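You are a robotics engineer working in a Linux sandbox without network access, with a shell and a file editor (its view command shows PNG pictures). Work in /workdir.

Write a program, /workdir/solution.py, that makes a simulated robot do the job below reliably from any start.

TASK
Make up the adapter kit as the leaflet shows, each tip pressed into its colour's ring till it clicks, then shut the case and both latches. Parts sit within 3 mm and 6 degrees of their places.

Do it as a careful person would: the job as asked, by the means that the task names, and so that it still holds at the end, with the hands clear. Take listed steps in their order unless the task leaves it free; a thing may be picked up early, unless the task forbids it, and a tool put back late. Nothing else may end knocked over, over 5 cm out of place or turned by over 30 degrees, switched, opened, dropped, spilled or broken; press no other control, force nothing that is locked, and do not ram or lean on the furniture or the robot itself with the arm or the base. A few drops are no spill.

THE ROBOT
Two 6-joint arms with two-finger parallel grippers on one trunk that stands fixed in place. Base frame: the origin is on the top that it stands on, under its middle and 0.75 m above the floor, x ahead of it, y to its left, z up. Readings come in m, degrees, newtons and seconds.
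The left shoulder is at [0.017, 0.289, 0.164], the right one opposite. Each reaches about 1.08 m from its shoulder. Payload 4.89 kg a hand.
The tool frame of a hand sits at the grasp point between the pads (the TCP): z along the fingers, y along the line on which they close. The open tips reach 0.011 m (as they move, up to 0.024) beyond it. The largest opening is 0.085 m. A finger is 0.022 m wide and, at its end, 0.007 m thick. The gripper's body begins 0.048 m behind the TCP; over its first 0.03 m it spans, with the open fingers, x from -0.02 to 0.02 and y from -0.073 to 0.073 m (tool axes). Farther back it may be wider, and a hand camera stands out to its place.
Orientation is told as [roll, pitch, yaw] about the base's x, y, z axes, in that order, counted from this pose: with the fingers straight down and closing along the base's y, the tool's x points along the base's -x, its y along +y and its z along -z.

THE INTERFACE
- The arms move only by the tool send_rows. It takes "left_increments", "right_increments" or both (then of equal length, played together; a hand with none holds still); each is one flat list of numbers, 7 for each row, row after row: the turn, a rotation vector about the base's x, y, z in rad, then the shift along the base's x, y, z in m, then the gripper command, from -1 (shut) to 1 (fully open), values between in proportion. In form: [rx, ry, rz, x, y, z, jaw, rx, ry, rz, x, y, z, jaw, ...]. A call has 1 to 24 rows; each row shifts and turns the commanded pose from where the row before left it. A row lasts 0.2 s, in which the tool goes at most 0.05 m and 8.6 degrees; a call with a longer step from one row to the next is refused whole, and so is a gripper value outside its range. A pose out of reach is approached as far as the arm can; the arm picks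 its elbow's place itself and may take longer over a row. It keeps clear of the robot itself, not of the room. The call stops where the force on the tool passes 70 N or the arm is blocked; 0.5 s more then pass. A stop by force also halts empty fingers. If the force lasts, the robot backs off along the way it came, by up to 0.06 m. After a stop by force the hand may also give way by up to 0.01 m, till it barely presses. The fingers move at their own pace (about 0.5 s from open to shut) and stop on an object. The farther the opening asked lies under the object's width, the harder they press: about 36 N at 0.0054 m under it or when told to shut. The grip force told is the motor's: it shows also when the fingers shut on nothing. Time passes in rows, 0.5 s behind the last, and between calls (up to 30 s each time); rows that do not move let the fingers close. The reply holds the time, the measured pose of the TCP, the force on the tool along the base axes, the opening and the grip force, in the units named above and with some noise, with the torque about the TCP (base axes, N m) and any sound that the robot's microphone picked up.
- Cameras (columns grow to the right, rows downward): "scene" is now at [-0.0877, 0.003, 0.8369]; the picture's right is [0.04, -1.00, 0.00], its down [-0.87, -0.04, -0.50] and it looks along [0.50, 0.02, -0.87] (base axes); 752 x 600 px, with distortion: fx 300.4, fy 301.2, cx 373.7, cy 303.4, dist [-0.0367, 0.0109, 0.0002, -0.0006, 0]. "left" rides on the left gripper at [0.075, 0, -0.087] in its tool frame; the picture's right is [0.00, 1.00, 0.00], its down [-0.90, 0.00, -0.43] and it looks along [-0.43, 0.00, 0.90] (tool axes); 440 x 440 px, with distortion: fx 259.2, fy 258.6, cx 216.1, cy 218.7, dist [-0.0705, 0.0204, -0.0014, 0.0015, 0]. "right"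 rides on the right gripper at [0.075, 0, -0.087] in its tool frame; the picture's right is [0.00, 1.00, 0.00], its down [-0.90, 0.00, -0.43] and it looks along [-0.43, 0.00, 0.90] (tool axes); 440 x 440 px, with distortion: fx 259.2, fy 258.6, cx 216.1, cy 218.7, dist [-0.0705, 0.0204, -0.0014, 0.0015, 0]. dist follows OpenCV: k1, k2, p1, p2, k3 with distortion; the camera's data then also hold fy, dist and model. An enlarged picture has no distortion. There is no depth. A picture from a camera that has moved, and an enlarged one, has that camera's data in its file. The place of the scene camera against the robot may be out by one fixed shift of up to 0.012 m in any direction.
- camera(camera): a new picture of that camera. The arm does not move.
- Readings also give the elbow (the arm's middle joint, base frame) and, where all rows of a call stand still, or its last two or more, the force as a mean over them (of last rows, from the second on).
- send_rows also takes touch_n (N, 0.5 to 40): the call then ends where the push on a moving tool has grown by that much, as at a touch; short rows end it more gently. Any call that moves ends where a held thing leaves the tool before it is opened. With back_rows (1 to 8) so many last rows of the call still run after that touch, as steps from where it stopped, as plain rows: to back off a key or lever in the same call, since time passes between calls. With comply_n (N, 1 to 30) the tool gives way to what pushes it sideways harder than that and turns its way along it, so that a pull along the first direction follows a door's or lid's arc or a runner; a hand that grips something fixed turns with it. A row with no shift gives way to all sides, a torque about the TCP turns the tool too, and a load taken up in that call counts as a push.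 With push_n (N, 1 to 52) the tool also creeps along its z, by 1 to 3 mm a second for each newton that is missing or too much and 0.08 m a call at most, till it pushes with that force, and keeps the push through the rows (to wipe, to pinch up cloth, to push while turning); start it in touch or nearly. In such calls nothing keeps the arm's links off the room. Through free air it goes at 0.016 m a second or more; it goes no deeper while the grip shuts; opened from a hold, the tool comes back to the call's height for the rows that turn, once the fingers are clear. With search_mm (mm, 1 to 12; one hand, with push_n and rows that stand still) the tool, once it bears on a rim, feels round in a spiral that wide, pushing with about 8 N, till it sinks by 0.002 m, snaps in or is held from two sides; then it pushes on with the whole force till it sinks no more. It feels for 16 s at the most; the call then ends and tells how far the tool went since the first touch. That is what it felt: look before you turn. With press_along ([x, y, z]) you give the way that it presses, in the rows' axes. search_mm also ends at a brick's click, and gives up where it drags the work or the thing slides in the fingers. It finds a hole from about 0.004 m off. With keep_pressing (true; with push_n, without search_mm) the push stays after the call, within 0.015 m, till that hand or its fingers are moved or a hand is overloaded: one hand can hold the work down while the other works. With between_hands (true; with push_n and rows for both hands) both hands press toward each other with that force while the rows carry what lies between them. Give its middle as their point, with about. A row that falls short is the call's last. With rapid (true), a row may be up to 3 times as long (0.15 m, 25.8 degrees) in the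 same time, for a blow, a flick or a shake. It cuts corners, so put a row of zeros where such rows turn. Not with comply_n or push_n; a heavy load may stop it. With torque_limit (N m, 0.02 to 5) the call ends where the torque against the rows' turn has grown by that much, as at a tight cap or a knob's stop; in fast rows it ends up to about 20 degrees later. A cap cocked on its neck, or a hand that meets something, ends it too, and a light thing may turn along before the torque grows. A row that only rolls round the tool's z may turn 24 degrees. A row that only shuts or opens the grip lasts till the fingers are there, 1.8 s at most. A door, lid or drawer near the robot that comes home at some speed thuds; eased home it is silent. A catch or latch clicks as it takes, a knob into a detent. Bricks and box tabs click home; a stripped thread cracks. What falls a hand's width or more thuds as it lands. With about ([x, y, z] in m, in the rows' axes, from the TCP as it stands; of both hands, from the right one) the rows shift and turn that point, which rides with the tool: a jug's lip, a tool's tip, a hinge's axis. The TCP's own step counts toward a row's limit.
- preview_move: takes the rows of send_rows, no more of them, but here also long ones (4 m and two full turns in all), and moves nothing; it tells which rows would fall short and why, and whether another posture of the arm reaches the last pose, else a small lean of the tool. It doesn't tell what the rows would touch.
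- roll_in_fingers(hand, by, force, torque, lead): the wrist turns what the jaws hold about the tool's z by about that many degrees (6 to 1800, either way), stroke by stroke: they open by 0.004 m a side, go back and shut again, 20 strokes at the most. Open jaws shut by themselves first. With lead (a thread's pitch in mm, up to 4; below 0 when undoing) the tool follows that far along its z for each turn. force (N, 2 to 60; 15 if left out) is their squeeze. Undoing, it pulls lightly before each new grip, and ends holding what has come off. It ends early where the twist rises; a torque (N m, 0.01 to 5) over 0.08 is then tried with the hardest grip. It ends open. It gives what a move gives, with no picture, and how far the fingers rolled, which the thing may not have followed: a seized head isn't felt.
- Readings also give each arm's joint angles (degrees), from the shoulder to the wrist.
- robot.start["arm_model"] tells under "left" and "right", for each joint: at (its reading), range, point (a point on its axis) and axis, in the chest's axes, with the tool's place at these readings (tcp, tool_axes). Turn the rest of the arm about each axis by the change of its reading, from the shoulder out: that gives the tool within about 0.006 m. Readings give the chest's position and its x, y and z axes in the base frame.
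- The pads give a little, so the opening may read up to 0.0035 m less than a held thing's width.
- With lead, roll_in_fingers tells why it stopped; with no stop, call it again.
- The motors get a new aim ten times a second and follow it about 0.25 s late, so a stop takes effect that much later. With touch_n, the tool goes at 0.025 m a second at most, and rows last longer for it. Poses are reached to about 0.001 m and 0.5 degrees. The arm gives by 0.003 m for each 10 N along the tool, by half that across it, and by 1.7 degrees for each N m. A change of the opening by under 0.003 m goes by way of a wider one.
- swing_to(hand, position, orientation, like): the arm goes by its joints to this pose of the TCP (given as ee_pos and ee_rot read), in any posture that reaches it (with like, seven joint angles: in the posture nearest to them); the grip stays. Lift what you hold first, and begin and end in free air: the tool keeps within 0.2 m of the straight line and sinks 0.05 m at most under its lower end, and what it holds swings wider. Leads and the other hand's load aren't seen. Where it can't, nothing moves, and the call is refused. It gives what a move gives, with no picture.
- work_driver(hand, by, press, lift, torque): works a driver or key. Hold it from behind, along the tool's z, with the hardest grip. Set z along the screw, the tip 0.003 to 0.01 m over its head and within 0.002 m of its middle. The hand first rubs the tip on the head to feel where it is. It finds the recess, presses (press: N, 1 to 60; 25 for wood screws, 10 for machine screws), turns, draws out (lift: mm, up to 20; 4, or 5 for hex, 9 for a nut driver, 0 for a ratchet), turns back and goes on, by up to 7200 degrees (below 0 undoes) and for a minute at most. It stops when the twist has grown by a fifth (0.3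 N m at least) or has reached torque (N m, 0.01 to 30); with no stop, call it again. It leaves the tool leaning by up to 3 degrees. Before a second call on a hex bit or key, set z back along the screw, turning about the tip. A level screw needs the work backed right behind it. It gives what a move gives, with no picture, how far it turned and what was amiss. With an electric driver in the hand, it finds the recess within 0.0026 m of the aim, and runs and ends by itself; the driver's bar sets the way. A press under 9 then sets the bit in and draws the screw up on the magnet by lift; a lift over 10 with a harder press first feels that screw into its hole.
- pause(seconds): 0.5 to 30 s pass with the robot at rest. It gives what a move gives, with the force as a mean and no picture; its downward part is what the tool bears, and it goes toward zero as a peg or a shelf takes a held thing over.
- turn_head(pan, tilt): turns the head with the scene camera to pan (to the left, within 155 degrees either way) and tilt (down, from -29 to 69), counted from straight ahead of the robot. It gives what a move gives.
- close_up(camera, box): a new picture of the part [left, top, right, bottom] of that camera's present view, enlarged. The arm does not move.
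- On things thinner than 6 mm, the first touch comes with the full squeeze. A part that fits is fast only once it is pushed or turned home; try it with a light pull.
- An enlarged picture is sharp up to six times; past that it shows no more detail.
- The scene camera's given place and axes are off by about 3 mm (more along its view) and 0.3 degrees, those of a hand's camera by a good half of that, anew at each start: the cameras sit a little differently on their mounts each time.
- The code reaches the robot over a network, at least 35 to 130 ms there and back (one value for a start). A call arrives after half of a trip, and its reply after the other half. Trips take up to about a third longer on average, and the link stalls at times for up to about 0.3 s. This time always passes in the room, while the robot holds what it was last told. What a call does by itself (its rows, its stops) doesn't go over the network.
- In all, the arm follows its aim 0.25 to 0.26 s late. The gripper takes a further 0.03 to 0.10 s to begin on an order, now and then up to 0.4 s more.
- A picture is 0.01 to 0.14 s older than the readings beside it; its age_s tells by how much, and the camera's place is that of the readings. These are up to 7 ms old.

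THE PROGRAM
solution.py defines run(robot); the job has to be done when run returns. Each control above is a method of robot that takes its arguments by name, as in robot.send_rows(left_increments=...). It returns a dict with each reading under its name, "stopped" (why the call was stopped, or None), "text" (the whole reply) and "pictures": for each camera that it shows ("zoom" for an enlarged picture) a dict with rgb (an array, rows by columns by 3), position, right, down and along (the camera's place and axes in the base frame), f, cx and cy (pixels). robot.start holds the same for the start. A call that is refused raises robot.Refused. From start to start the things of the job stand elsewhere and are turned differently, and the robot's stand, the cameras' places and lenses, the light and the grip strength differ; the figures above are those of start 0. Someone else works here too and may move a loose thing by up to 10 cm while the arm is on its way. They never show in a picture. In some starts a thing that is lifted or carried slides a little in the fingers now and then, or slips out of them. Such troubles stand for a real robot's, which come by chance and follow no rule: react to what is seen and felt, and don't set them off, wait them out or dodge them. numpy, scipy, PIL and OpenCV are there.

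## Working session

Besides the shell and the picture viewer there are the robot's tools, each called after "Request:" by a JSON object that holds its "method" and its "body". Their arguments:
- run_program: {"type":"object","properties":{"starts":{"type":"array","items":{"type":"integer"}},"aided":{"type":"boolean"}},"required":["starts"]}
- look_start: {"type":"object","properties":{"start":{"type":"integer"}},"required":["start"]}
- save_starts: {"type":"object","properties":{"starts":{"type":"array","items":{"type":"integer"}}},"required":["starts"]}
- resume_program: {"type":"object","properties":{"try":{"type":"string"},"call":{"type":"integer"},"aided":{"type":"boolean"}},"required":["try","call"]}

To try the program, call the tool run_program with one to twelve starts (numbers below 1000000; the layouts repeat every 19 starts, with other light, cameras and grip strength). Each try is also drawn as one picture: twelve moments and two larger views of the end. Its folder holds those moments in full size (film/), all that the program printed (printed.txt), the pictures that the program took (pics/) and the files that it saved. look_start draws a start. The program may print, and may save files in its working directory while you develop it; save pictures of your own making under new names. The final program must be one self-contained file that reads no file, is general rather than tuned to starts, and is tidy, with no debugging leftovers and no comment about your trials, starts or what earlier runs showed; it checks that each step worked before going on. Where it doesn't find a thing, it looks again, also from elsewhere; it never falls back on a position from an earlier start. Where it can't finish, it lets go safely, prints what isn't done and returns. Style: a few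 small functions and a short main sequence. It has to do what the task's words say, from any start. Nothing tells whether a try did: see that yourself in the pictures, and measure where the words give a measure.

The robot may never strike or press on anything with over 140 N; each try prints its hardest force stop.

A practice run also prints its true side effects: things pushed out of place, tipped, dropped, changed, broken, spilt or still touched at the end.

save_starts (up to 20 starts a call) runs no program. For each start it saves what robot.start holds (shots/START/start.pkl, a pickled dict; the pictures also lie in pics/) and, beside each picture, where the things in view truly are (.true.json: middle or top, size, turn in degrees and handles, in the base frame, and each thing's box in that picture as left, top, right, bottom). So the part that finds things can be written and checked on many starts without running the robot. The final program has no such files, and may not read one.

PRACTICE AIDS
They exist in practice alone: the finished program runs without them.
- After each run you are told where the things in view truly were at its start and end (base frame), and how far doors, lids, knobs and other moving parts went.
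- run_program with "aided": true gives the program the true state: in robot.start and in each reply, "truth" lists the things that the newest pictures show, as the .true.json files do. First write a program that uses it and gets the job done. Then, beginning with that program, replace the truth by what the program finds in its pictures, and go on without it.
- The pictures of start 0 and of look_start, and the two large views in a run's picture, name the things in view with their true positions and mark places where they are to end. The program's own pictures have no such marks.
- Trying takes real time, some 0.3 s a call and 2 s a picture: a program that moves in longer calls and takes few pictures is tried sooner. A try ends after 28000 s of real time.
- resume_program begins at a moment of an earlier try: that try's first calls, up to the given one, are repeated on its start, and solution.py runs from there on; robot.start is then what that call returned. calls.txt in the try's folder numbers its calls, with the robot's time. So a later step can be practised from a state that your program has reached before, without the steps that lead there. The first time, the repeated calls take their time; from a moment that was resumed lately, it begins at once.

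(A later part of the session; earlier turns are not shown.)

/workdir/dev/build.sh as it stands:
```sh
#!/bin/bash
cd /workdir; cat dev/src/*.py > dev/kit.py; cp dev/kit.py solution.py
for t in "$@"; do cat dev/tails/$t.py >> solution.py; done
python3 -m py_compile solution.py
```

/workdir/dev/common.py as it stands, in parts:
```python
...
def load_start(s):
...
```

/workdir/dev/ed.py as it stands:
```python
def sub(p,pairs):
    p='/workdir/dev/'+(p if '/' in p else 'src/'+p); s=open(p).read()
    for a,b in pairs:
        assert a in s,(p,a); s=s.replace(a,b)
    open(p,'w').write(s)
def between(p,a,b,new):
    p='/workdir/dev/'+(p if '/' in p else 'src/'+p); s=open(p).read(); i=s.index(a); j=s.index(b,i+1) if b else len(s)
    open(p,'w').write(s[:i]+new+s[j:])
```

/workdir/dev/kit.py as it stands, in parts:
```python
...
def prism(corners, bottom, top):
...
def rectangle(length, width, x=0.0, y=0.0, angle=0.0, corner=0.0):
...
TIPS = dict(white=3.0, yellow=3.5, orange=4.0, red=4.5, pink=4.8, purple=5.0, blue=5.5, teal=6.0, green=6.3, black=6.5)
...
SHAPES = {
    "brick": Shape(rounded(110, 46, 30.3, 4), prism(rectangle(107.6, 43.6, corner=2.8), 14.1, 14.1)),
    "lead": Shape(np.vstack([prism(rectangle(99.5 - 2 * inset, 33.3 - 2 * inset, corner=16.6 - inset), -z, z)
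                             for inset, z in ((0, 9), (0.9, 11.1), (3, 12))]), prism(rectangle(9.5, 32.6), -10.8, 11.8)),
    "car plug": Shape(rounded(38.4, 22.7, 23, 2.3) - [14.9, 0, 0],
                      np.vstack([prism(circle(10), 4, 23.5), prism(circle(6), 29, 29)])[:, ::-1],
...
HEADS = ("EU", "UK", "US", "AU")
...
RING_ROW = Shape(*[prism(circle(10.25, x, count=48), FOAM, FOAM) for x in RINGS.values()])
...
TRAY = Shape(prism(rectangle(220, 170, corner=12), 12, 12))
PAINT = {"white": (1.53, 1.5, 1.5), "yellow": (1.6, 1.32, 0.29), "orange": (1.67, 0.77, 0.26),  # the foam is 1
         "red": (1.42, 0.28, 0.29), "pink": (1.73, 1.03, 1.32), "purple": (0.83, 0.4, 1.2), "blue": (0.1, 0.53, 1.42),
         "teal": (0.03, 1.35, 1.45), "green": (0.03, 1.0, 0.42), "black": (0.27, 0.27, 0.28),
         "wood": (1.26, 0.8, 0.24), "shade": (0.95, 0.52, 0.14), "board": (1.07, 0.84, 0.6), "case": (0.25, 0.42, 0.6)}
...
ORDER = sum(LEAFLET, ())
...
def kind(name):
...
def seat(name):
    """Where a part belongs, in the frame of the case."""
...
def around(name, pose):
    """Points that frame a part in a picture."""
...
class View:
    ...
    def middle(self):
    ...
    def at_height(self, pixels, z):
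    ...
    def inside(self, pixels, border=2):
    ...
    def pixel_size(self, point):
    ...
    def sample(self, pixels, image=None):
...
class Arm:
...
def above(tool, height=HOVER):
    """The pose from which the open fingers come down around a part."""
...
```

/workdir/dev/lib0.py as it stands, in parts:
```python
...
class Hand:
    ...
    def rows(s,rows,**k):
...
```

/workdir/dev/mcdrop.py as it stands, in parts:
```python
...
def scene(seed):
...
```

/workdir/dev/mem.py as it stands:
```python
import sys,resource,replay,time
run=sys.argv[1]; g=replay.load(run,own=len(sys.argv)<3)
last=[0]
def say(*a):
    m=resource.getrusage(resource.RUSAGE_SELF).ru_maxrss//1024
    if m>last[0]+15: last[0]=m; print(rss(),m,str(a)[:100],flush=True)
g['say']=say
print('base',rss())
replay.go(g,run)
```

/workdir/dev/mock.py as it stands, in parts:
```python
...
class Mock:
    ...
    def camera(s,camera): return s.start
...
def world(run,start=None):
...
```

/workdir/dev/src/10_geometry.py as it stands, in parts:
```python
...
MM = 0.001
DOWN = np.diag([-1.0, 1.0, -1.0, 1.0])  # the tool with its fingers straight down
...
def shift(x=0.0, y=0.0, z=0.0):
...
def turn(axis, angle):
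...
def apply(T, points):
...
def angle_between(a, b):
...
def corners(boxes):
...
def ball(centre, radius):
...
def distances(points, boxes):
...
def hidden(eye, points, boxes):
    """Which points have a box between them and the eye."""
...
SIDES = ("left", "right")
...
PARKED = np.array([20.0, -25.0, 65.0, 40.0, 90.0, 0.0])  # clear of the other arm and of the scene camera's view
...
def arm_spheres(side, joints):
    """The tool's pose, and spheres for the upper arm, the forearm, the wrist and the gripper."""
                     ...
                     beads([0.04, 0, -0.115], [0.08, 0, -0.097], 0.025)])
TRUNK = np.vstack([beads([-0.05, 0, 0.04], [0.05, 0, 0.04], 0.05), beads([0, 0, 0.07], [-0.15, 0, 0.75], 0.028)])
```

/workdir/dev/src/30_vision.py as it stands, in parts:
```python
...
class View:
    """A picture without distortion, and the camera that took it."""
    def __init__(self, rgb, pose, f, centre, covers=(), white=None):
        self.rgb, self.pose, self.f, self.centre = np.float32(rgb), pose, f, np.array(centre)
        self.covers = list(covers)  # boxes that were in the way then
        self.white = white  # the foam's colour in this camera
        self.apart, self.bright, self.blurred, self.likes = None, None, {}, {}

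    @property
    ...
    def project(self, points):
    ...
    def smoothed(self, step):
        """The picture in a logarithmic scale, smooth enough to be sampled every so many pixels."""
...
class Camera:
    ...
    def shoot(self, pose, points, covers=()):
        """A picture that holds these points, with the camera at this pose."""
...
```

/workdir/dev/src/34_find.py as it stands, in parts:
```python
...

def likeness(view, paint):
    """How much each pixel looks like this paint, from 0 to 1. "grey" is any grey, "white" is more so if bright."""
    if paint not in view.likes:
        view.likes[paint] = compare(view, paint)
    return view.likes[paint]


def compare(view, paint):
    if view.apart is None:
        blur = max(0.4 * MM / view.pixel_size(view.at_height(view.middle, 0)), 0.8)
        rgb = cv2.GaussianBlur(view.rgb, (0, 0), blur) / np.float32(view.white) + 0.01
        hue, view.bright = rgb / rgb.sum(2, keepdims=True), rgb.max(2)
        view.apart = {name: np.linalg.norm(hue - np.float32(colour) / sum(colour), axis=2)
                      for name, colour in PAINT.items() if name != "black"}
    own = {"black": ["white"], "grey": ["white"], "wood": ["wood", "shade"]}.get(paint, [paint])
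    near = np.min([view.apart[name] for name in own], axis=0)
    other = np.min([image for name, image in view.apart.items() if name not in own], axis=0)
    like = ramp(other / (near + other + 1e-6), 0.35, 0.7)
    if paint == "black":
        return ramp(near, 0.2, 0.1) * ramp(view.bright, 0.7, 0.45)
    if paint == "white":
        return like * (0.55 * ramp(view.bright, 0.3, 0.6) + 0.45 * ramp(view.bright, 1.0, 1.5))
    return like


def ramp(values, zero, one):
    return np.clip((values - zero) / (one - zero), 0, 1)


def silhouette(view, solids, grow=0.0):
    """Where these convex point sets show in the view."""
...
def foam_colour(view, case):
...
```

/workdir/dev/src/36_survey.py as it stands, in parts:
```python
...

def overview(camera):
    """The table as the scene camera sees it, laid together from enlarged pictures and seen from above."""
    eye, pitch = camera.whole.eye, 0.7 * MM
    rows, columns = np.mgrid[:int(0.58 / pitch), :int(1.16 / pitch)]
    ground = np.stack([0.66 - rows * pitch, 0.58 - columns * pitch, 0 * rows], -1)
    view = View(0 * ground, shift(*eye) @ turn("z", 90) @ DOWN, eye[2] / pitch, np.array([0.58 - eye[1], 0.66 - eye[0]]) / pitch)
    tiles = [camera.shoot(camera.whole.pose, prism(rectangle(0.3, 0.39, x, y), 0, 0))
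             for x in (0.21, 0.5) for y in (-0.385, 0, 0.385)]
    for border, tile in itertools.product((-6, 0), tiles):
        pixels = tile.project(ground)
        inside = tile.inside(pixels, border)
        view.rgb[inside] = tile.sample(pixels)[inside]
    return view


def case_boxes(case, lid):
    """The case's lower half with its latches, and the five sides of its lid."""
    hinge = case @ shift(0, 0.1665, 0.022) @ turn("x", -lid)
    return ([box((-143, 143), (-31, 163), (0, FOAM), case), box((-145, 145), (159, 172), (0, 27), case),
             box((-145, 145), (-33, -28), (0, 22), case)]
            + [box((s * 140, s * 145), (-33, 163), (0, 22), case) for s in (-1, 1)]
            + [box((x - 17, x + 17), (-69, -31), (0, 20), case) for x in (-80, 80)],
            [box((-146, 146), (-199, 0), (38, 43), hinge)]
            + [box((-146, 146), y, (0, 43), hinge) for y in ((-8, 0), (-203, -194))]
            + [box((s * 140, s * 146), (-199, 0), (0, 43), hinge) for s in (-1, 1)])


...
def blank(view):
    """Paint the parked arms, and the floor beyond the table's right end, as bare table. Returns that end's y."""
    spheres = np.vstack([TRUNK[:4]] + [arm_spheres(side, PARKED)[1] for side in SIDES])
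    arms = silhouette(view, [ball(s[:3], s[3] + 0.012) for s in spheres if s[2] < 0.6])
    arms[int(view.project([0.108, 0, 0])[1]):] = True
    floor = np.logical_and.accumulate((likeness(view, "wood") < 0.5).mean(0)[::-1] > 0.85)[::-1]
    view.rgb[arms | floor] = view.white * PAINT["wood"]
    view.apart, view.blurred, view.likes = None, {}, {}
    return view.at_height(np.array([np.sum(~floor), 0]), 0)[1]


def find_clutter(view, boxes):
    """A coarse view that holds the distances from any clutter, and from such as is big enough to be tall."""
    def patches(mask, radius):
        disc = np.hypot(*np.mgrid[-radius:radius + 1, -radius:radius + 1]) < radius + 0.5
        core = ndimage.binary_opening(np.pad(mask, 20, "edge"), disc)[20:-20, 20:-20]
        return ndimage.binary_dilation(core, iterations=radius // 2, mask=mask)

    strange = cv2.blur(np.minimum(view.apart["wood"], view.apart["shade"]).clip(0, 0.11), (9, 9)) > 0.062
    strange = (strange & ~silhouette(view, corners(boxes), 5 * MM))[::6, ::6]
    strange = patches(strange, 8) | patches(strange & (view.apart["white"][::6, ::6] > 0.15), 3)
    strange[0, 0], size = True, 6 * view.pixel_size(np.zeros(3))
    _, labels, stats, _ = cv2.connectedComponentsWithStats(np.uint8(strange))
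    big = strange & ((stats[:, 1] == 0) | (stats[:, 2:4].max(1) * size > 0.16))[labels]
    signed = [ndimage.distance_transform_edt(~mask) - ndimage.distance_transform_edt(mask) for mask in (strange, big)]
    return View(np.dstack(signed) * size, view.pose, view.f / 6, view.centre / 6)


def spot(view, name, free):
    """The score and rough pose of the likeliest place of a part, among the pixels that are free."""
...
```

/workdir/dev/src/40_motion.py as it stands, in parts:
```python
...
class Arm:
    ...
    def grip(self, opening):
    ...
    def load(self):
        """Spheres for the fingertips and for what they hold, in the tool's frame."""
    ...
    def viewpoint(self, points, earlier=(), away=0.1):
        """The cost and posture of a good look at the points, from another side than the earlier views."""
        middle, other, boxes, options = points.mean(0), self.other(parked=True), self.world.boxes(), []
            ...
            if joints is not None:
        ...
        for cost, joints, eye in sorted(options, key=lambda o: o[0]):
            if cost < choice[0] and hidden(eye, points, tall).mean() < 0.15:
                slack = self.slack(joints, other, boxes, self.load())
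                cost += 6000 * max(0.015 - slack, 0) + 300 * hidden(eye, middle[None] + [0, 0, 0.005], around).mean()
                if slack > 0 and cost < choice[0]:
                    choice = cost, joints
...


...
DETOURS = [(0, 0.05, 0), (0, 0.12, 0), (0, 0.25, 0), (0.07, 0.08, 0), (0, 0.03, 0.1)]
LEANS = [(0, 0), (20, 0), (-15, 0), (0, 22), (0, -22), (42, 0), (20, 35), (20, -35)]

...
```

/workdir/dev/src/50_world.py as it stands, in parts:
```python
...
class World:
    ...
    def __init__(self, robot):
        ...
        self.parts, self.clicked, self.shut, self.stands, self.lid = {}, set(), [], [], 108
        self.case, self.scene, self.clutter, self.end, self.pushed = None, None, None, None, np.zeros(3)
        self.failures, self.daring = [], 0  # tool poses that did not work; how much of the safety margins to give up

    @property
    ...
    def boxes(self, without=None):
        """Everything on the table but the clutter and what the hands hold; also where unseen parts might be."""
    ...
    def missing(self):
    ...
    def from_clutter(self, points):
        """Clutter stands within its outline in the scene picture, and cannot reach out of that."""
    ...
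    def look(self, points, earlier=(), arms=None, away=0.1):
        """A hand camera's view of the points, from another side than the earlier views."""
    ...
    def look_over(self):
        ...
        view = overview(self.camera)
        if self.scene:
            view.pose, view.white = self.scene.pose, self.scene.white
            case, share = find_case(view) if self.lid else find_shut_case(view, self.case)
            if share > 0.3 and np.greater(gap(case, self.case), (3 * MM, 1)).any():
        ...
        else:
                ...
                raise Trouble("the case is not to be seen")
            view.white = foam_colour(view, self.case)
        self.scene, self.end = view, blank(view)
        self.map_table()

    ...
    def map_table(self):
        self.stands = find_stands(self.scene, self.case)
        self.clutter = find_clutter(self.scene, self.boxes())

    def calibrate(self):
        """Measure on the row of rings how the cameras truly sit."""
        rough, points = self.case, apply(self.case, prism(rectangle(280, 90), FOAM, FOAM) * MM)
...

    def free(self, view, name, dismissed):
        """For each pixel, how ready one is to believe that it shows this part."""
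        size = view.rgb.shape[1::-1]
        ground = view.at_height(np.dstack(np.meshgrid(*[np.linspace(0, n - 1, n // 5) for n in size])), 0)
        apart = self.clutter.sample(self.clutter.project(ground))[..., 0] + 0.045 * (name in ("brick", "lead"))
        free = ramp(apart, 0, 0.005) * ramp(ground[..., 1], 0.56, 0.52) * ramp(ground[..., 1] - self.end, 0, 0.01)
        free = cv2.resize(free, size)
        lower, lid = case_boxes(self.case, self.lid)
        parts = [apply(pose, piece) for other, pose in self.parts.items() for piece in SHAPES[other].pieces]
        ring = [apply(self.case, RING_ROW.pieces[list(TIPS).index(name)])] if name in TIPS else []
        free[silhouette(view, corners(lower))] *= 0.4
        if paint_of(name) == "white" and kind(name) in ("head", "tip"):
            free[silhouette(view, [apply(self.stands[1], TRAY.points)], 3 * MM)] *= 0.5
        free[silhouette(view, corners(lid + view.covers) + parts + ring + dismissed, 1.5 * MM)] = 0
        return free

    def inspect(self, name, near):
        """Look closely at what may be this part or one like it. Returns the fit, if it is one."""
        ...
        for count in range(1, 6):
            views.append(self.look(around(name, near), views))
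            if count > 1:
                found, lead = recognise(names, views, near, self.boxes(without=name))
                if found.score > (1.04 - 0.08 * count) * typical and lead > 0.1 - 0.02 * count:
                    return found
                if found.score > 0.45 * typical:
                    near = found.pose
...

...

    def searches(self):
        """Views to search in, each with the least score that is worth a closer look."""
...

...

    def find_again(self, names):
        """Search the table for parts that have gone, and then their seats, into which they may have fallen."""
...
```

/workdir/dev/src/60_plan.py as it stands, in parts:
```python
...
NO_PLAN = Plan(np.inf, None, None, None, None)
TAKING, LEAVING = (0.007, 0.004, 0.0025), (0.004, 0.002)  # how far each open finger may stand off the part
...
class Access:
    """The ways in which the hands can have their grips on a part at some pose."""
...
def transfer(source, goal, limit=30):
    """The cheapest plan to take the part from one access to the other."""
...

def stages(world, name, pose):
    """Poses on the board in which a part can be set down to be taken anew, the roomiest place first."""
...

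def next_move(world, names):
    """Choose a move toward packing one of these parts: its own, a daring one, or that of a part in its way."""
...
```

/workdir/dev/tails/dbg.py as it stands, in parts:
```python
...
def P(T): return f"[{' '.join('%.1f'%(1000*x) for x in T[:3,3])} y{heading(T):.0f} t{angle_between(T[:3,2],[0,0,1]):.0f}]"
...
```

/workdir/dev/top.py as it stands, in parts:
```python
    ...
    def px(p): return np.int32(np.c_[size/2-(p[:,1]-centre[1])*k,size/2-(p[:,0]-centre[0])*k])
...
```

```bash
cd /workdir/runs; grep -h -B4 "carry.*TROUBLE\|shifted\|does not go in" 02[678]_*/log.txt /dev/null | grep -v "recognise\|rate\|  fit" | cut -c1-210; echo; grep -c "take (" 02[678]_*/log.txt | tr '\n' ' '; grep  "left the tool" 02[678]_*/log.txt | cut -c1-150
```

```text
 174  390 carry (left,[11.067, -21.536, 144.423, 122.887, 90.0, -80.343]) -> None 
 179  395 measure_case (_) -> None 
 179  395 carry (left,[11.067, -21.536, 144.423, 122.887, 90.0, -80.343]) TROUBLE a part has slipped out of the fingers
--
 106  243     play l 11 {'touch_n': 3} True miss [-0.1, -0.2, 0.7] F [-0.3, -0.4, -0.6] open 0.0474
 106  243 lower (left,[327.2 346.8 40.3 y-104 t180],3) -> 0.001 
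 107  244     play l 1 {} True miss [0.1, -0.1, 0.7] F [-0.7, -0.2, 0.2] open 0.0341
 108  245 take (_,lead,Plan(left 0.6+0.8+1.5 p0 w33 o47)) -> None 
 108  245 carry (left,[37.948, 14.32, 111.47, 125.79, 90.0, -56.531]) TROUBLE a part has slipped out of the fingers
--
 303  639     play r 1 {} True miss [0.6, -0.1, -0.2] F [-0.4, -0.4, -1.2] open 0.0124
 304  640 take (_,red,Plan(right 0.7+0.9+2.2 p10 w12 o20)) -> None 
 305  644     send_rows {} stopped: stopped in row 18 (right hand): the held thing left the tool; the commanded pose is now the measured one []
 305  644     play r 18 {} False miss [1.7, -2.4, 46.6] F [0.0, -0.2, 0.7] open 0.0
 305  644 carry (right,[51.66, 15.315, 112.974, 136.596, 84.414, -33.691]) TROUBLE the right arm was stopped on its way
--
 223  443 in_hand (left,red,_) TROUBLE the red has shifted in the fingers
 223  443 seat_part (_,left,red,_) TROUBLE the red has shifted in the fingers
 224  444     send_rows {} stopped: stopped in row 2 (left hand): the held thing left the tool []
 225  446 carry (left,red,[42.876, 20.433, 104.32, 124.754, 90.0, -45.211]) TROUBLE the red has slipped out of the fingers
--
 148  354     play r 11 {'touch_n': 3} True miss [0.5, 0.7, -0.1] F [0.2, -1.3, -0.7] open 0.0499
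 148  354 lower (right,[217.9 447.4 35.0 y-90 t161],3) -> -0.0 
 150  358     send_rows {} stopped: stopped in row 4 (right hand): the held thing left the tool []
 151  359 take (_,lead,Plan(right 14.7+2.6+1.2 p19 w36 o50)) -> None 
 151  359 carry (right,lead,[18.815, 5.337, 119.003, 107.17, 98.26, -114.935]) TROUBLE the lead has slipped out of the fingers
--
 202  460 in_hand (left,UK,_) TROUBLE the UK has shifted in the fingers
 202  460 seat_part (_,left,UK,_) TROUBLE the UK has shifted in the fingers
--
 310  660 in_hand (right,pink,_) TROUBLE the pink has shifted in the fingers
 310  660 seat_part (_,right,pink,_) TROUBLE the pink has shifted in the fingers
--
 346  702     play l 11 {'touch_n': 3} True miss [1.0, 0.2, 0.2] F [0.0, 0.3, 0.6] open 0.0292
 346  702 lower (left,[155.1 -292.5 28.1 y11 t165],3) -> 0.0 
 348  704 take (_,purple,Plan(left 8.7+2.7+2.4 p105 w15 o29)) -> None 
 349  706 carry (left,purple,[52.143, 28.969, 87.292, 102.056, 85.131, -161.464]) TROUBLE the purple has slipped out of the fingers
--
 141  316 measure_case (_) -> None 
 142  319     send_rows {} stopped: stopped in row 12 (left hand): the held thing left the tool []
 143  320 carry (left,UK,[27.191, -3.949, 132.062, 128.113, 90.0, 22.589]) TROUBLE the UK has slipped out of the fingers

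026_start0/log.txt:5 026_start2/log.txt:24 027_start0/log.txt:20 027_start1/log.txt:21 027_start10/log.txt:13 027_start13/log.txt:0 027_start16/log.txt:1 027_start3/log.txt:18 027_start4/log.txt:20 027_start5/log.txt:28 027_start6/log.txt:19 027_start7/log.txt:4 027_start8/log.txt:21 027_start9/log.txt:0 028_start11/log.txt:21 028_start12/log.txt:3 028_start13/log.txt:11 028_start14/log.txt:18 028_start15/log.txt:23 028_start16/log.txt:0 028_start17/log.txt:19 028_start18/log.txt:20 028_start2/log.txt:21 028_start5/log.txt:0 028_start7/log.txt:5 028_start9/log.txt:0 026_start2/log.txt: 109  246     send_rows {} stopped: stopped in row 1 (left hand): the held thing left the tool; the commanded pose is now the measu
026_start2/log.txt: 305  644     send_rows {} stopped: stopped in row 18 (right hand): the held thing left the tool; the commanded pose is now the mea
027_start10/log.txt: 224  444     send_rows {} stopped: stopped in row 2 (left hand): the held thing left the tool []
027_start5/log.txt: 150  358     send_rows {} stopped: stopped in row 4 (right hand): the held thing left the tool []
028_start15/log.txt: 350  707     send_rows {} stopped: stopped in row 1 (left hand): the held thing left the tool []
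028_start2/log.txt: 142  319     send_rows {} stopped: stopped in row 12 (left hand): the held thing left the tool []
```

```bash
cd /workdir/dev; export OMP_NUM_THREADS=1; cp -r src src_1300; python3 - <<'E'
from ed import *
between('36_survey.py',"def overview(","def case_boxes",'''def overview(camera):
    """The table as the scene camera sees it, laid together from enlarged pictures and seen from above."""
    eye, pitch, image = camera.whole.eye, 0.7 * MM, np.zeros((828, 1657, 3), np.float32)
    view = View(image, shift(*eye) @ turn("z", 90) @ DOWN, eye[2] / pitch, ([0.58, 0.66] - eye[1::-1]) / pitch)
    tiles = [camera.shoot(camera.whole.pose, prism(rectangle(0.3, 0.39, x, y), 0, 0))
             for x in (0.21, 0.5) for y in (-0.385, 0, 0.385)]
    square = prism(rectangle(0.2, 0.2, 0.3), 0, 0)[::2]
    for border, tile in itertools.product((6, 0), tiles):
        warp = cv2.getPerspectiveTransform(np.float32(tile.project(square) + border), np.float32(view.project(square)))
        padded = np.pad(tile.rgb, [(border, border), (border, border), (0, 0)], "edge")
        cv2.warpPerspective(padded, warp, image.shape[1::-1], view.rgb, borderMode=cv2.BORDER_TRANSPARENT)
    return view


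def novelty(view, old):
    """How much each pixel differs from all that lay near it in an older picture, from 0 to 1."""
    new, near = view.smoothed(2), np.ones((7, 7), np.uint8)
    return ramp(np.maximum(new - cv2.dilate(old, near), cv2.erode(old, near) - new).max(2), 0.05, 0.15)


''')
sub('36_survey.py',[("    view.apart, view.blurred, view.likes = None, {}, {}\n","    view.forget()\n")])
sub('30_vision.py',[("""        self.apart, self.bright, self.blurred, self.likes = None, None, {}, {}
""","""        self.forget()

    def forget(self):
        \"\"\"Drop the images that were derived from the picture.\"\"\"
        self.apart, self.bright, self.blurred, self.likes = None, None, {}, {}
"""),("self.rgb, self.pose, self.f, self.centre = np.float32(rgb), pose, f, np.array(centre)","self.rgb, self.pose, self.f, self.centre = np.asarray(rgb, np.float32), pose, f, np.array(centre)")])
sub('34_find.py',[("""        view.apart = {name: np.linalg.norm(hue - np.float32(colour) / sum(colour), axis=2)
""","""        view.apart = {name: np.float16(np.linalg.norm(hue - np.float32(colour) / sum(colour), axis=2))
"""),("""    near = np.min([view.apart[name] for name in own], axis=0)
    other = np.min([image for name, image in view.apart.items() if name not in own], axis=0)
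""","""    near = np.float32(functools.reduce(np.minimum, [view.apart[name] for name in own]))
    other = np.float32(functools.reduce(np.minimum, [image for name, image in view.apart.items() if name not in own]))
""")])
E
cat > t1.py <<'E'
import numpy as np,time
a=np.random.rand(828,1657).astype(np.float16); b=a[::-1].copy(); t=time.time(); np.minimum(a,b); print(time.time()-t); a=np.float32(a); b=np.float32(b); t=time.time(); np.minimum(a,b); print(time.time()-t)
import cv2; print(cv2.__version__,np.__version__)
E
python3 t1.py
```

```text
0.015928983688354492
0.0014688968658447266
4.12.0 2.3.5
```

```bash
cd /workdir/dev; export OMP_NUM_THREADS=1; python3 - <<'E'
from ed import *
between('34_find.py',"def likeness(","def ramp(",'''def unlikeness(view, paints):
    """How far each pixel's hue is from the nearest of these paints."""
    if view.apart is None:
        blur = max(0.4 * MM / view.pixel_size(view.at_height(view.middle, 0)), 0.8)
        rgb = cv2.GaussianBlur(view.rgb, (0, 0), blur) / np.float32(view.white) + 0.01
        hue, view.bright = rgb / rgb.sum(2, keepdims=True), rgb.max(2)
        view.apart = {name: np.uint8(np.linalg.norm(hue - np.float32(colour) / sum(colour), axis=2).clip(0, 0.5) * 500)
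                      for name, colour in PAINT.items()}
    return np.min([view.apart[name] for name in paints], axis=0) / np.float32(500)


def likeness(view, paint):
    """How much each pixel looks like this paint, from 0 to 1. "grey" is any grey, "white" is more so if bright."""
    if paint not in view.likes:
        own = {"black": ["white"], "grey": ["white"], "wood": ["wood", "shade"]}.get(paint, [paint])
        near, other = unlikeness(view, own), unlikeness(view, set(PAINT) - {"black", *own})
        like = ramp(other / (near + other + 1e-6), 0.35, 0.7)
        if paint == "black":
            like = ramp(near, 0.2, 0.1) * ramp(view.bright, 0.7, 0.45)
        if paint == "white":
            like *= 0.55 * ramp(view.bright, 0.3, 0.6) + 0.45 * ramp(view.bright, 1.0, 1.5)
        view.likes = {paint: like}
    return view.likes[paint]


''')
sub('36_survey.py',[('''cv2.blur(np.minimum(view.apart["wood"], view.apart["shade"]).clip(0, 0.11), (9, 9))''','''cv2.blur(unlikeness(view, ["wood", "shade"]).clip(0, 0.11), (9, 9))'''),
('''(view.apart["white"][::6, ::6] > 0.15)''','''(unlikeness(view, ["white"])[::6, ::6] > 0.15)''')])
sub('40_motion.py',[('''            if cost < choice[0] and hidden(eye, points, tall).mean() < 0.15:
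                slack = self.slack(joints, other, boxes, self.load())
                cost += 6000 * max(0.015 - slack, 0) + 300 * hidden(eye, middle[None] + [0, 0, 0.005], around).mean()
''','''            if cost < choice[0] and not hidden(eye, middle[None], tall)[0]:
                slack = self.slack(joints, other, boxes, self.load())
                cost += 6000 * max(0.015 - slack, 0) + 300 * hidden(eye, middle[None] + [0, 0, 0.005], around)[0]
                cost += 1500 * hidden(eye, points, tall).mean()
'''),("(42, 0), (20, 35), (20, -35)]","(42, 0), (20, 35), (20, -35), (-32, 0), (60, 0)]")])
sub('50_world.py',[("""        self.case, self.scene, self.clutter, self.end, self.pushed = None, None, None, None, np.zeros(3)
""","""        self.case, self.scene, self.clutter, self.end, self.pushed = None, None, None, None, np.zeros(3)
        self.first_sight, self.novel = None, 0.4  # the table as it was at first, and where it differs now
"""),
("""        if self.scene:
            view.pose, view.white = self.scene.pose, self.scene.white
""","""        if self.scene:
            view.pose, view.white, self.novel = self.scene.pose, self.scene.white, novelty(view, self.first_sight)
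"""),
("""            view.white = foam_colour(view, self.case)
""","""            view.white, self.first_sight = foam_colour(view, self.case), view.smoothed(2)
"""),
("""        self.clutter = find_clutter(self.scene, self.boxes())

    def calibrate""","""        self.clutter = find_clutter(self.scene, self.boxes())
        self.scene.forget()

    def calibrate""")])
between('50_world.py',"    def free(","    def inspect(",'''    def free(self, view, name, dismissed):
        """For each pixel, how ready one is to believe that it shows this part."""
        size = view.rgb.shape[1::-1]
        ground = view.at_height(np.dstack(np.meshgrid(*[np.linspace(0, n - 1, n // 5) for n in size])), 0)
        apart = self.clutter.sample(self.clutter.project(ground))[..., 0] + 0.045 * (name in ("brick", "lead"))
        free = ramp(apart, 0, 0.005) * ramp(ground[..., 1], 0.56, 0.52) * ramp(ground[..., 1] - self.end, 0, 0.01)
        free = cv2.resize(np.float32(free), size)
        lower, lid = case_boxes(self.case, self.lid)
        busy = corners(lower) + [apply(self.stands[1], TRAY.points)] * (name in (*HEADS, "white"))
        free *= np.where(silhouette(view, busy, 3 * MM), self.novel if view is self.scene else 0.4, 1)
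        parts = [apply(pose, piece) for other, pose in self.parts.items() for piece in SHAPES[other].pieces]
        ring = [apply(self.case, RING_ROW.pieces[list(TIPS).index(name)])] if name in TIPS else []
        robot = [ball(s[:3], s[3] + 0.012) for s in FEET]
        free[silhouette(view, corners(lid + view.covers) + parts + ring + robot + dismissed, 1.5 * MM)] = 0
        return free

''')
between('50_world.py',"    def searches(","    def find_again(",'''    def sweep(self, points):
        """Views from the hand cameras that between them show these points, as far as they can be shown."""
        _, lid = case_boxes(self.case, self.lid)
        while len(points):
            apart = np.linalg.norm(points - points[0], axis=1)
            try:
                view = self.look(np.vstack([points[apart < 0.13], ball(points[0], 0.04)]), away=0.16)
                points = points[(apart > 0.03) & (hidden(view.eye, points, lid) | ~view.inside(view.project(points), 20))]
                yield view
            except Trouble:
                points = points[apart > 0.03]

    def searches(self):
        """Views to search in, each with the least score that is worth a closer look."""
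        yield self.scene, 0.35
        grid = np.mgrid[0.13:0.52:0.02, -0.49:0.5:0.02, 0.02:0.03:1].reshape(3, -1).T
        lower, lid = case_boxes(self.case, self.lid)
        grid = grid[(self.from_clutter(grid) > 0) & (distances(grid, lower + lid) > 0.008)]
        grid = grid[(np.linalg.norm(grid[:, None] - FEET[:, :3], axis=2) > FEET[:, 3] + 0.01).all(1)]
        for points, least in ((grid[hidden(self.scene.eye, grid, lid)], 0.42), (grid, 0.25)):
            yield from ((view, least) for view in self.sweep(points))
            yield self.scene, 0.14

    def survey(self, wanted):
        """Search for the parts whose places are not known, till the wanted ones are found."""
        rejected = collections.defaultdict(list)
        for view, least in self.searches():
            for name in self.missing():
                dismissed = rejected[name if name in TIPS else kind(name)]
                for _ in range(5 if name in HEADS else 2):
                    score, near = spot(view, name, self.free(view, name, dismissed))
                    if score < least:
                        break
                    found = self.inspect(name, near)
                    if not found or found.name in self.parts:
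                        dismissed.append(ball(near[:3, 3], np.ptp(SHAPES[name].points[:, 1]) / 2 + 0.006))
                    if found:
                        self.parts[found.name] = found.pose
                    if name in self.parts:
                        break
            if set(wanted) <= set(self.parts):
                break
        self.clutter = find_clutter(self.scene, self.boxes())
        self.scene.forget()

''')
sub('50_world.py',[("""            views.append(self.look(around(name, near), views))
            if count > 1:
""","""            try:
                views.append(self.look(around(name, near), views))
            except Trouble as trouble:
                return print(trouble)
            if count > 1:
""")])
sub('10_geometry.py',[("""[-0.15, 0, 0.75], 0.028)])
""","""[-0.15, 0, 0.75], 0.028)])
FEET = np.vstack([TRUNK[:4]] + [arm_spheres(side, PARKED)[1][:5] for side in SIDES])  # what stands on the table
""")])
between('60_plan.py',"def stages(","def next_move(",'''def stages(world, name):
    """Places on the board to set a part down on and take it anew: for each, its attitude and the poses there."""
    board, pose = world.stands[0], world.parts[name]
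    others = [b for other, at in world.parts.items() if other != name for b in SHAPES[other].boxes(at)]
    places = apply(board, np.array([[x, y, 16] for x in (-60, -20, 20, 60) for y in (-47.5, 17, 57)]) * MM)
    room = distances(places, others + sum(case_boxes(world.case, world.lid), []))
    rating = np.minimum(room, world.from_clutter(places)).clip(None, 0.08)
    places = places[np.argsort(0.1 * np.linalg.norm(places - [0.3, -0.1, 0], axis=1) - rating)[:3]]
    attitudes = [turn("y", 90) if name in TIPS and pose[2, 2] < 0.9 else np.eye(4)]
    if name not in (*TIPS, "car plug") and pose[2, 2] < 0.7:
        sides = [turn(axis, angle) for axis in ("xy" if name in HEADS else "x") for angle in (-90, 90)]
        attitudes.append(max(sides, key=lambda side: side[2, :3] @ pose[2, :3]))
    for halfway, attitude in enumerate(attitudes):
        rest = shift(z=-apply(attitude, SHAPES[name].points)[:, 2].min()) @ attitude
        for place in places:
            yield halfway, [shift(*place) @ turn("z", yaw) @ rest for yaw in range(0, 360, 45)]


def choose(world, name, aside=False):
    """The plan for a part's next move, and whether that leads to its seat."""
    source = Access(world, name, world.parts[name], TAKING)
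    goal = Access(world, name, world.case @ seat(name), LEAVING)
    direct, staged = NO_PLAN if aside else transfer(source, goal, 40), NO_PLAN
    for halfway, poses in stages(world, name):
        for pose in poses:
            if min(direct.cost, staged.cost) > 13:
                stage = Access(world, name, pose, TAKING)
                plan = transfer(source, stage, min(staged.cost - 3, 45))
                rest = min(transfer(stage, goal, 15).cost, 25 if halfway else np.inf) if plan.arm else np.inf
                staged = plan._replace(cost=plan.cost + rest) if plan.cost + rest < staged.cost else staged
        if min(direct.cost, staged.cost) < 30:
            break
    return (direct, True) if direct.cost < staged.cost + 3 else (staged, False)


''')
E
./build.sh full extra dbg; cat > t1.py <<'E'
from top import *
import time
print(FEET.round(3))
w=world('off/AU7',7)
for k in range(4):
    t=time.time(); n,p,seats=next_move(w,['AU']); print(n,round(p.cost,1),p.arm.side,round(p.grip.cost,1),p.grip.askew,round(angle_between(p.grip.tool[:3,2],[0,0,-1])),seats,w.daring,p.put.part[:3,2:].T.round(2).tolist(),round(time.time()-t))
    w.parts[n]=p.put.part; w.daring=0
    if seats: break
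w=world('off/9',9)
for m in ORDER[:ORDER.index('black')]: w.parts[m]=w.case@seat(m); w.clicked.add(m)
for x in (0.24,0.28,0.32,0.35):
    w.parts['black']=shift(x,-0.115,0.0215)
    n,p,seats=next_move(w,['black']); print(x,n,round(p.cost,1),p.arm and (p.arm.side,round(p.grip.cost,1),p.grip.askew,round(angle_between(p.grip.tool[:3,2],[0,0,-1]))),seats,w.daring); w.daring=0
del w.parts['black']; del w.parts['green']; w.scene=View(np.zeros((4,4,3)),shift(-0.08,0,0.84),1,(0,0))
for a in w.arms:
    def shoot(points,a=a):
        c=a.camera.whole; c.pose=a.pose@a.lens; px=c.project(points); span=440*np.clip((np.ptp(px,axis=0)/440).max(),1/6,1); corner=np.clip((px.min(0)+px.max(0)-span)/2,0,440-span); k=440/span
        return View(np.zeros((440,440,3)),c.pose,c.f*k,(c.centre-corner)*k)
    a.shoot=shoot
_,lid=case_boxes(w.case,108); P=np.array([[x,-0.115,0.02] for x in (0.24,0.28,0.32,0.35,0.39)])
for v,least in w.searches():
    if v is not w.scene: print(least,v.eye.round(2),v.at_height(v.middle,0).round(2),round(v.f),(v.inside(v.project(P))&~hidden(v.eye,P,lid))*1)
E
python3 t1.py
```

```text
[[-0.05   0.     0.04   0.05 ]
 [-0.017  0.     0.04   0.05 ]
 [ 0.017  0.     0.04   0.05 ]
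 [ 0.05   0.     0.04   0.05 ]
 [ 0.06   0.42   0.     0.078]
 [ 0.06   0.42   0.033  0.078]
 [ 0.06   0.42   0.066  0.062]
 [ 0.06   0.42   0.098  0.062]
 [ 0.06   0.42   0.131  0.062]
 [ 0.06  -0.42   0.     0.078]
 [ 0.06  -0.42   0.033  0.078]
 [ 0.06  -0.42   0.066  0.062]
 [ 0.06  -0.42   0.098  0.062]
 [ 0.06  -0.42   0.131  0.062]]
AU 27.6 right 0.3 False 105 False 0 [[-0.0, -1.0, 0.0], [0.28, -0.19, 0.03]] 8
AU 7.2 left 0.4 False 45 False 0 [[0.0, 0.0, 1.0], [0.28, -0.19, 0.03]] 0
AU 3.2 left 1.1 False 0 True 0 [[0.0, -0.0, 1.0], [0.34, 0.02, 0.02]] 0
0.24 black 5.0 ('left', np.float64(1.3), False, 45) True 0
0.28 None inf None False 0
0.32 None inf None False 0
0.35 None inf None False 0
0.42 [ 0.21 -0.2   0.25] [ 0.18 -0.11  0.  ] 724 [1 0 0 0 0]
0.42 [ 0.28 -0.22  0.25] [ 0.29 -0.1   0.  ] 698 [1 1 1 1 0]
0.42 [ 0.35 -0.26  0.25] [ 0.42 -0.17  0.  ] 690 [0 0 0 0 1]
0.42 [ 0.4  -0.26  0.25] [ 0.5 -0.2  0. ] 1440 [0 0 0 0 0]
0.25 [ 0.21 -0.35  0.25] [ 0.16 -0.45  0.  ] 666 [0 0 0 0 0]
0.25 [ 0.18 -0.33  0.28] [ 0.18 -0.33  0.  ] 609 [0 0 0 0 0]
0.25 [ 0.26 -0.25  0.25] [ 0.18 -0.21  0.  ] 636 [0 0 0 0 0]
0.25 [ 0.21 -0.21  0.25] [ 0.17 -0.12  0.  ] 679 [1 0 0 0 0]
0.25 [0.19 0.07 0.25] [0.15 0.18 0.  ] 712 [0 0 0 0 0]
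0.25 [0.22 0.2  0.25] [0.17 0.29 0.  ] 639 [0 0 0 0 0]
0.25 [0.22 0.37 0.25] [0.18 0.48 0.  ] 683 [0 0 0 0 0]
0.25 [0.26 0.37 0.28] [0.26 0.39 0.  ] 610 [0 0 0 0 0]
0.25 [ 0.33 -0.31  0.25] [ 0.29 -0.4   0.  ] 637 [0 0 0 0 0]
0.25 [ 0.32 -0.39  0.25] [ 0.29 -0.49  0.  ] 762 [0 0 0 0 0]
0.25 [ 0.39 -0.33  0.25] [ 0.29 -0.25  0.  ] 657 [0 0 0 0 0]
0.25 [ 0.36 -0.26  0.21] [ 0.29 -0.1   0.  ] 794 [1 1 1 1 0]
0.25 [0.3  0.2  0.28] [0.3  0.21 0.  ] 676 [0 0 0 0 0]
0.25 [0.36 0.38 0.25] [0.31 0.48 0.  ] 705 [0 0 0 0 0]
0.25 [0.36 0.3  0.28] [0.36 0.3  0.  ] 613 [0 0 0 0 0]
0.25 [ 0.39 -0.32  0.28] [ 0.39 -0.34  0.  ] 464 [0 0 0 0 0]
0.25 [ 0.46 -0.28  0.24] [ 0.4  -0.17 -0.  ] 680 [0 0 1 1 1]
0.25 [ 0.4  -0.47  0.28] [ 0.41 -0.48  0.  ] 793 [0 0 0 0 0]
0.25 [0.34 0.32 0.25] [0.41 0.41 0.  ] 670 [0 0 0 0 0]
0.25 [0.36 0.19 0.27] [0.42 0.18 0.  ] 660 [0 0 0 0 0]
0.25 [0.37 0.06 0.25] [ 0.44 -0.03  0.  ] 555 [0 0 0 0 0]
0.25 [0.39 0.08 0.27] [0.46 0.1  0.  ] 837 [0 0 0 0 0]
0.25 [ 0.37 -0.21  0.25] [ 0.49 -0.18  0.  ] 799 [0 0 0 0 0]
0.25 [0.43 0.22 0.25] [0.51 0.31 0.  ] 594 [0 0 0 0 0]
0.25 [ 0.38 -0.43  0.25] [ 0.5  -0.46  0.  ] 887 [0 0 0 0 0]
0.25 [ 0.37 -0.36  0.24] [ 0.52 -0.34  0.  ] 802 [0 0 0 0 0]
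0.25 [ 0.37 -0.27  0.24] [ 0.52 -0.27  0.  ] 1404 [0 0 0 0 0]
0.25 [0.47 0.06 0.25] [0.51 0.18 0.  ] 1407 [0 0 0 0 0]
0.25 [0.42 0.38 0.25] [0.52 0.44 0.  ] 1266 [0 0 0 0 0]
0.25 [0.42 0.44 0.25] [0.52 0.5  0.  ] 1442 [0 0 0 0 0]
```

```bash
cd /workdir/dev; export OMP_NUM_THREADS=1; python3 - <<'E'
from mock import *
for s in range(19):
    S=load_start(s); print(s,S['left_ee_pos'],end='; ')
E
cat > tails/drop.py <<'E'

_dropping=dict(done=set(),now=None,rng=None)
_take2,_pack2,_play2=take,pack,Arm.play
def take(world,name,plan):
    _take2(world,name,plan); D=_dropping
    key=R.start['left_ee_pos']
    if any(np.allclose(key,k,atol=0.002) for k in CALM): return
    D['rng']=D['rng'] or np.random.default_rng(int(abs(key[0])*1e4+abs(R.start['right_wrist_force'][0])*10)+SEED)
    D['now']=None
    if name not in D['done'] and D['rng'].random()<(0.4 if name in TIPS and name!='white' else 0.7):
        D['done'].add(name); D['now']='lower' if D['rng'].random()<0.3 else 'travel'
def play(s,poses,**k):
    D=_dropping
    if s.held and len(poses)>3 and D['now']==('lower' if 'touch_n' in k else 'travel'):
        i=int(D['rng'].uniform(0,4) if D['now']=='lower' else D['rng'].uniform(0.3,1)*(len(poses)-3)); D['now']=None
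        say('DROP',s.held.name,P(poses[i+1]@s.held.pose)); send=s.robot.send_rows; count=[0]; wide=min(s.opening+0.012,0.085)/0.0425-1
        def sr(**kk):
            key=s.side+'_increments'; rows=np.reshape(kk[key],(-1,7)); n=count[0]+np.arange(len(rows)); count[0]+=len(rows)
            rows[(n>=i)&(n<i+3),6]=wide; kk[key]=rows.ravel().tolist(); return send(**kk)
        s.robot.send_rows=sr
        try: r=_play2(s,poses,**k)
        finally: del s.robot.send_rows
        _play2(s,[s.aim]*3); return r
    return _play2(s,poses,**k)
Arm.play=play
def pack(world,names):
    for n in range(3):
        try: return _pack2(world,names)
        except Trouble as e:
            say('GIVEUP',[m for m in names if m not in world.packed]); return
E
python3 - <<'E'
from mock import *
open('tails/calm.py','w').write('\nSEED=0\nCALM='+str([list(load_start(s)['left_ee_pos']) for s in (5,7,9,12,13,15,16)])+'\n')
E
./build.sh full calm drop dbg; python3 mem.py 028_start9 new 2>&1 | tail -8 | cut -c1-150
```

```text
0 [0.6415, 0.088, 0.2571]; 1 [0.5531, 0.0925, 0.274]; 2 [0.561, -0.011, 0.3254]; 3 [0.4746, -0.0085, 0.2813]; 4 [0.5585, 0.0503, 0.2741]; 5 [0.561, -0.0022, 0.3048]; 6 [0.4743, -0.0217, 0.2775]; 7 [0.557, 0.0654, 0.2968]; 8 [0.4665, -0.088, 0.2601]; 9 [0.5594, -0.0438, 0.3214]; 10 [0.4731, -0.0406, 0.2634]; 11 [0.5562, 0.0727, 0.3281]; 12 [0.3877, -0.0254, 0.3284]; 13 [0.386, -0.0441, 0.301]; 14 [0.474, -0.0282, 0.2543]; 15 [0.5584, 0.0516, 0.3482]; 16 [0.5604, 0.0248, 0.2598]; 17 [0.4732, -0.0371, 0.3021]; 18 [0.6454, 0.0518, 0.2476]; base 92
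206 299 ('look_over', '(_)', '->', None, '3s')
real 19 cpu 19 calls 59 troubles 0
stop: call 60: send_rows vs send_rows
```

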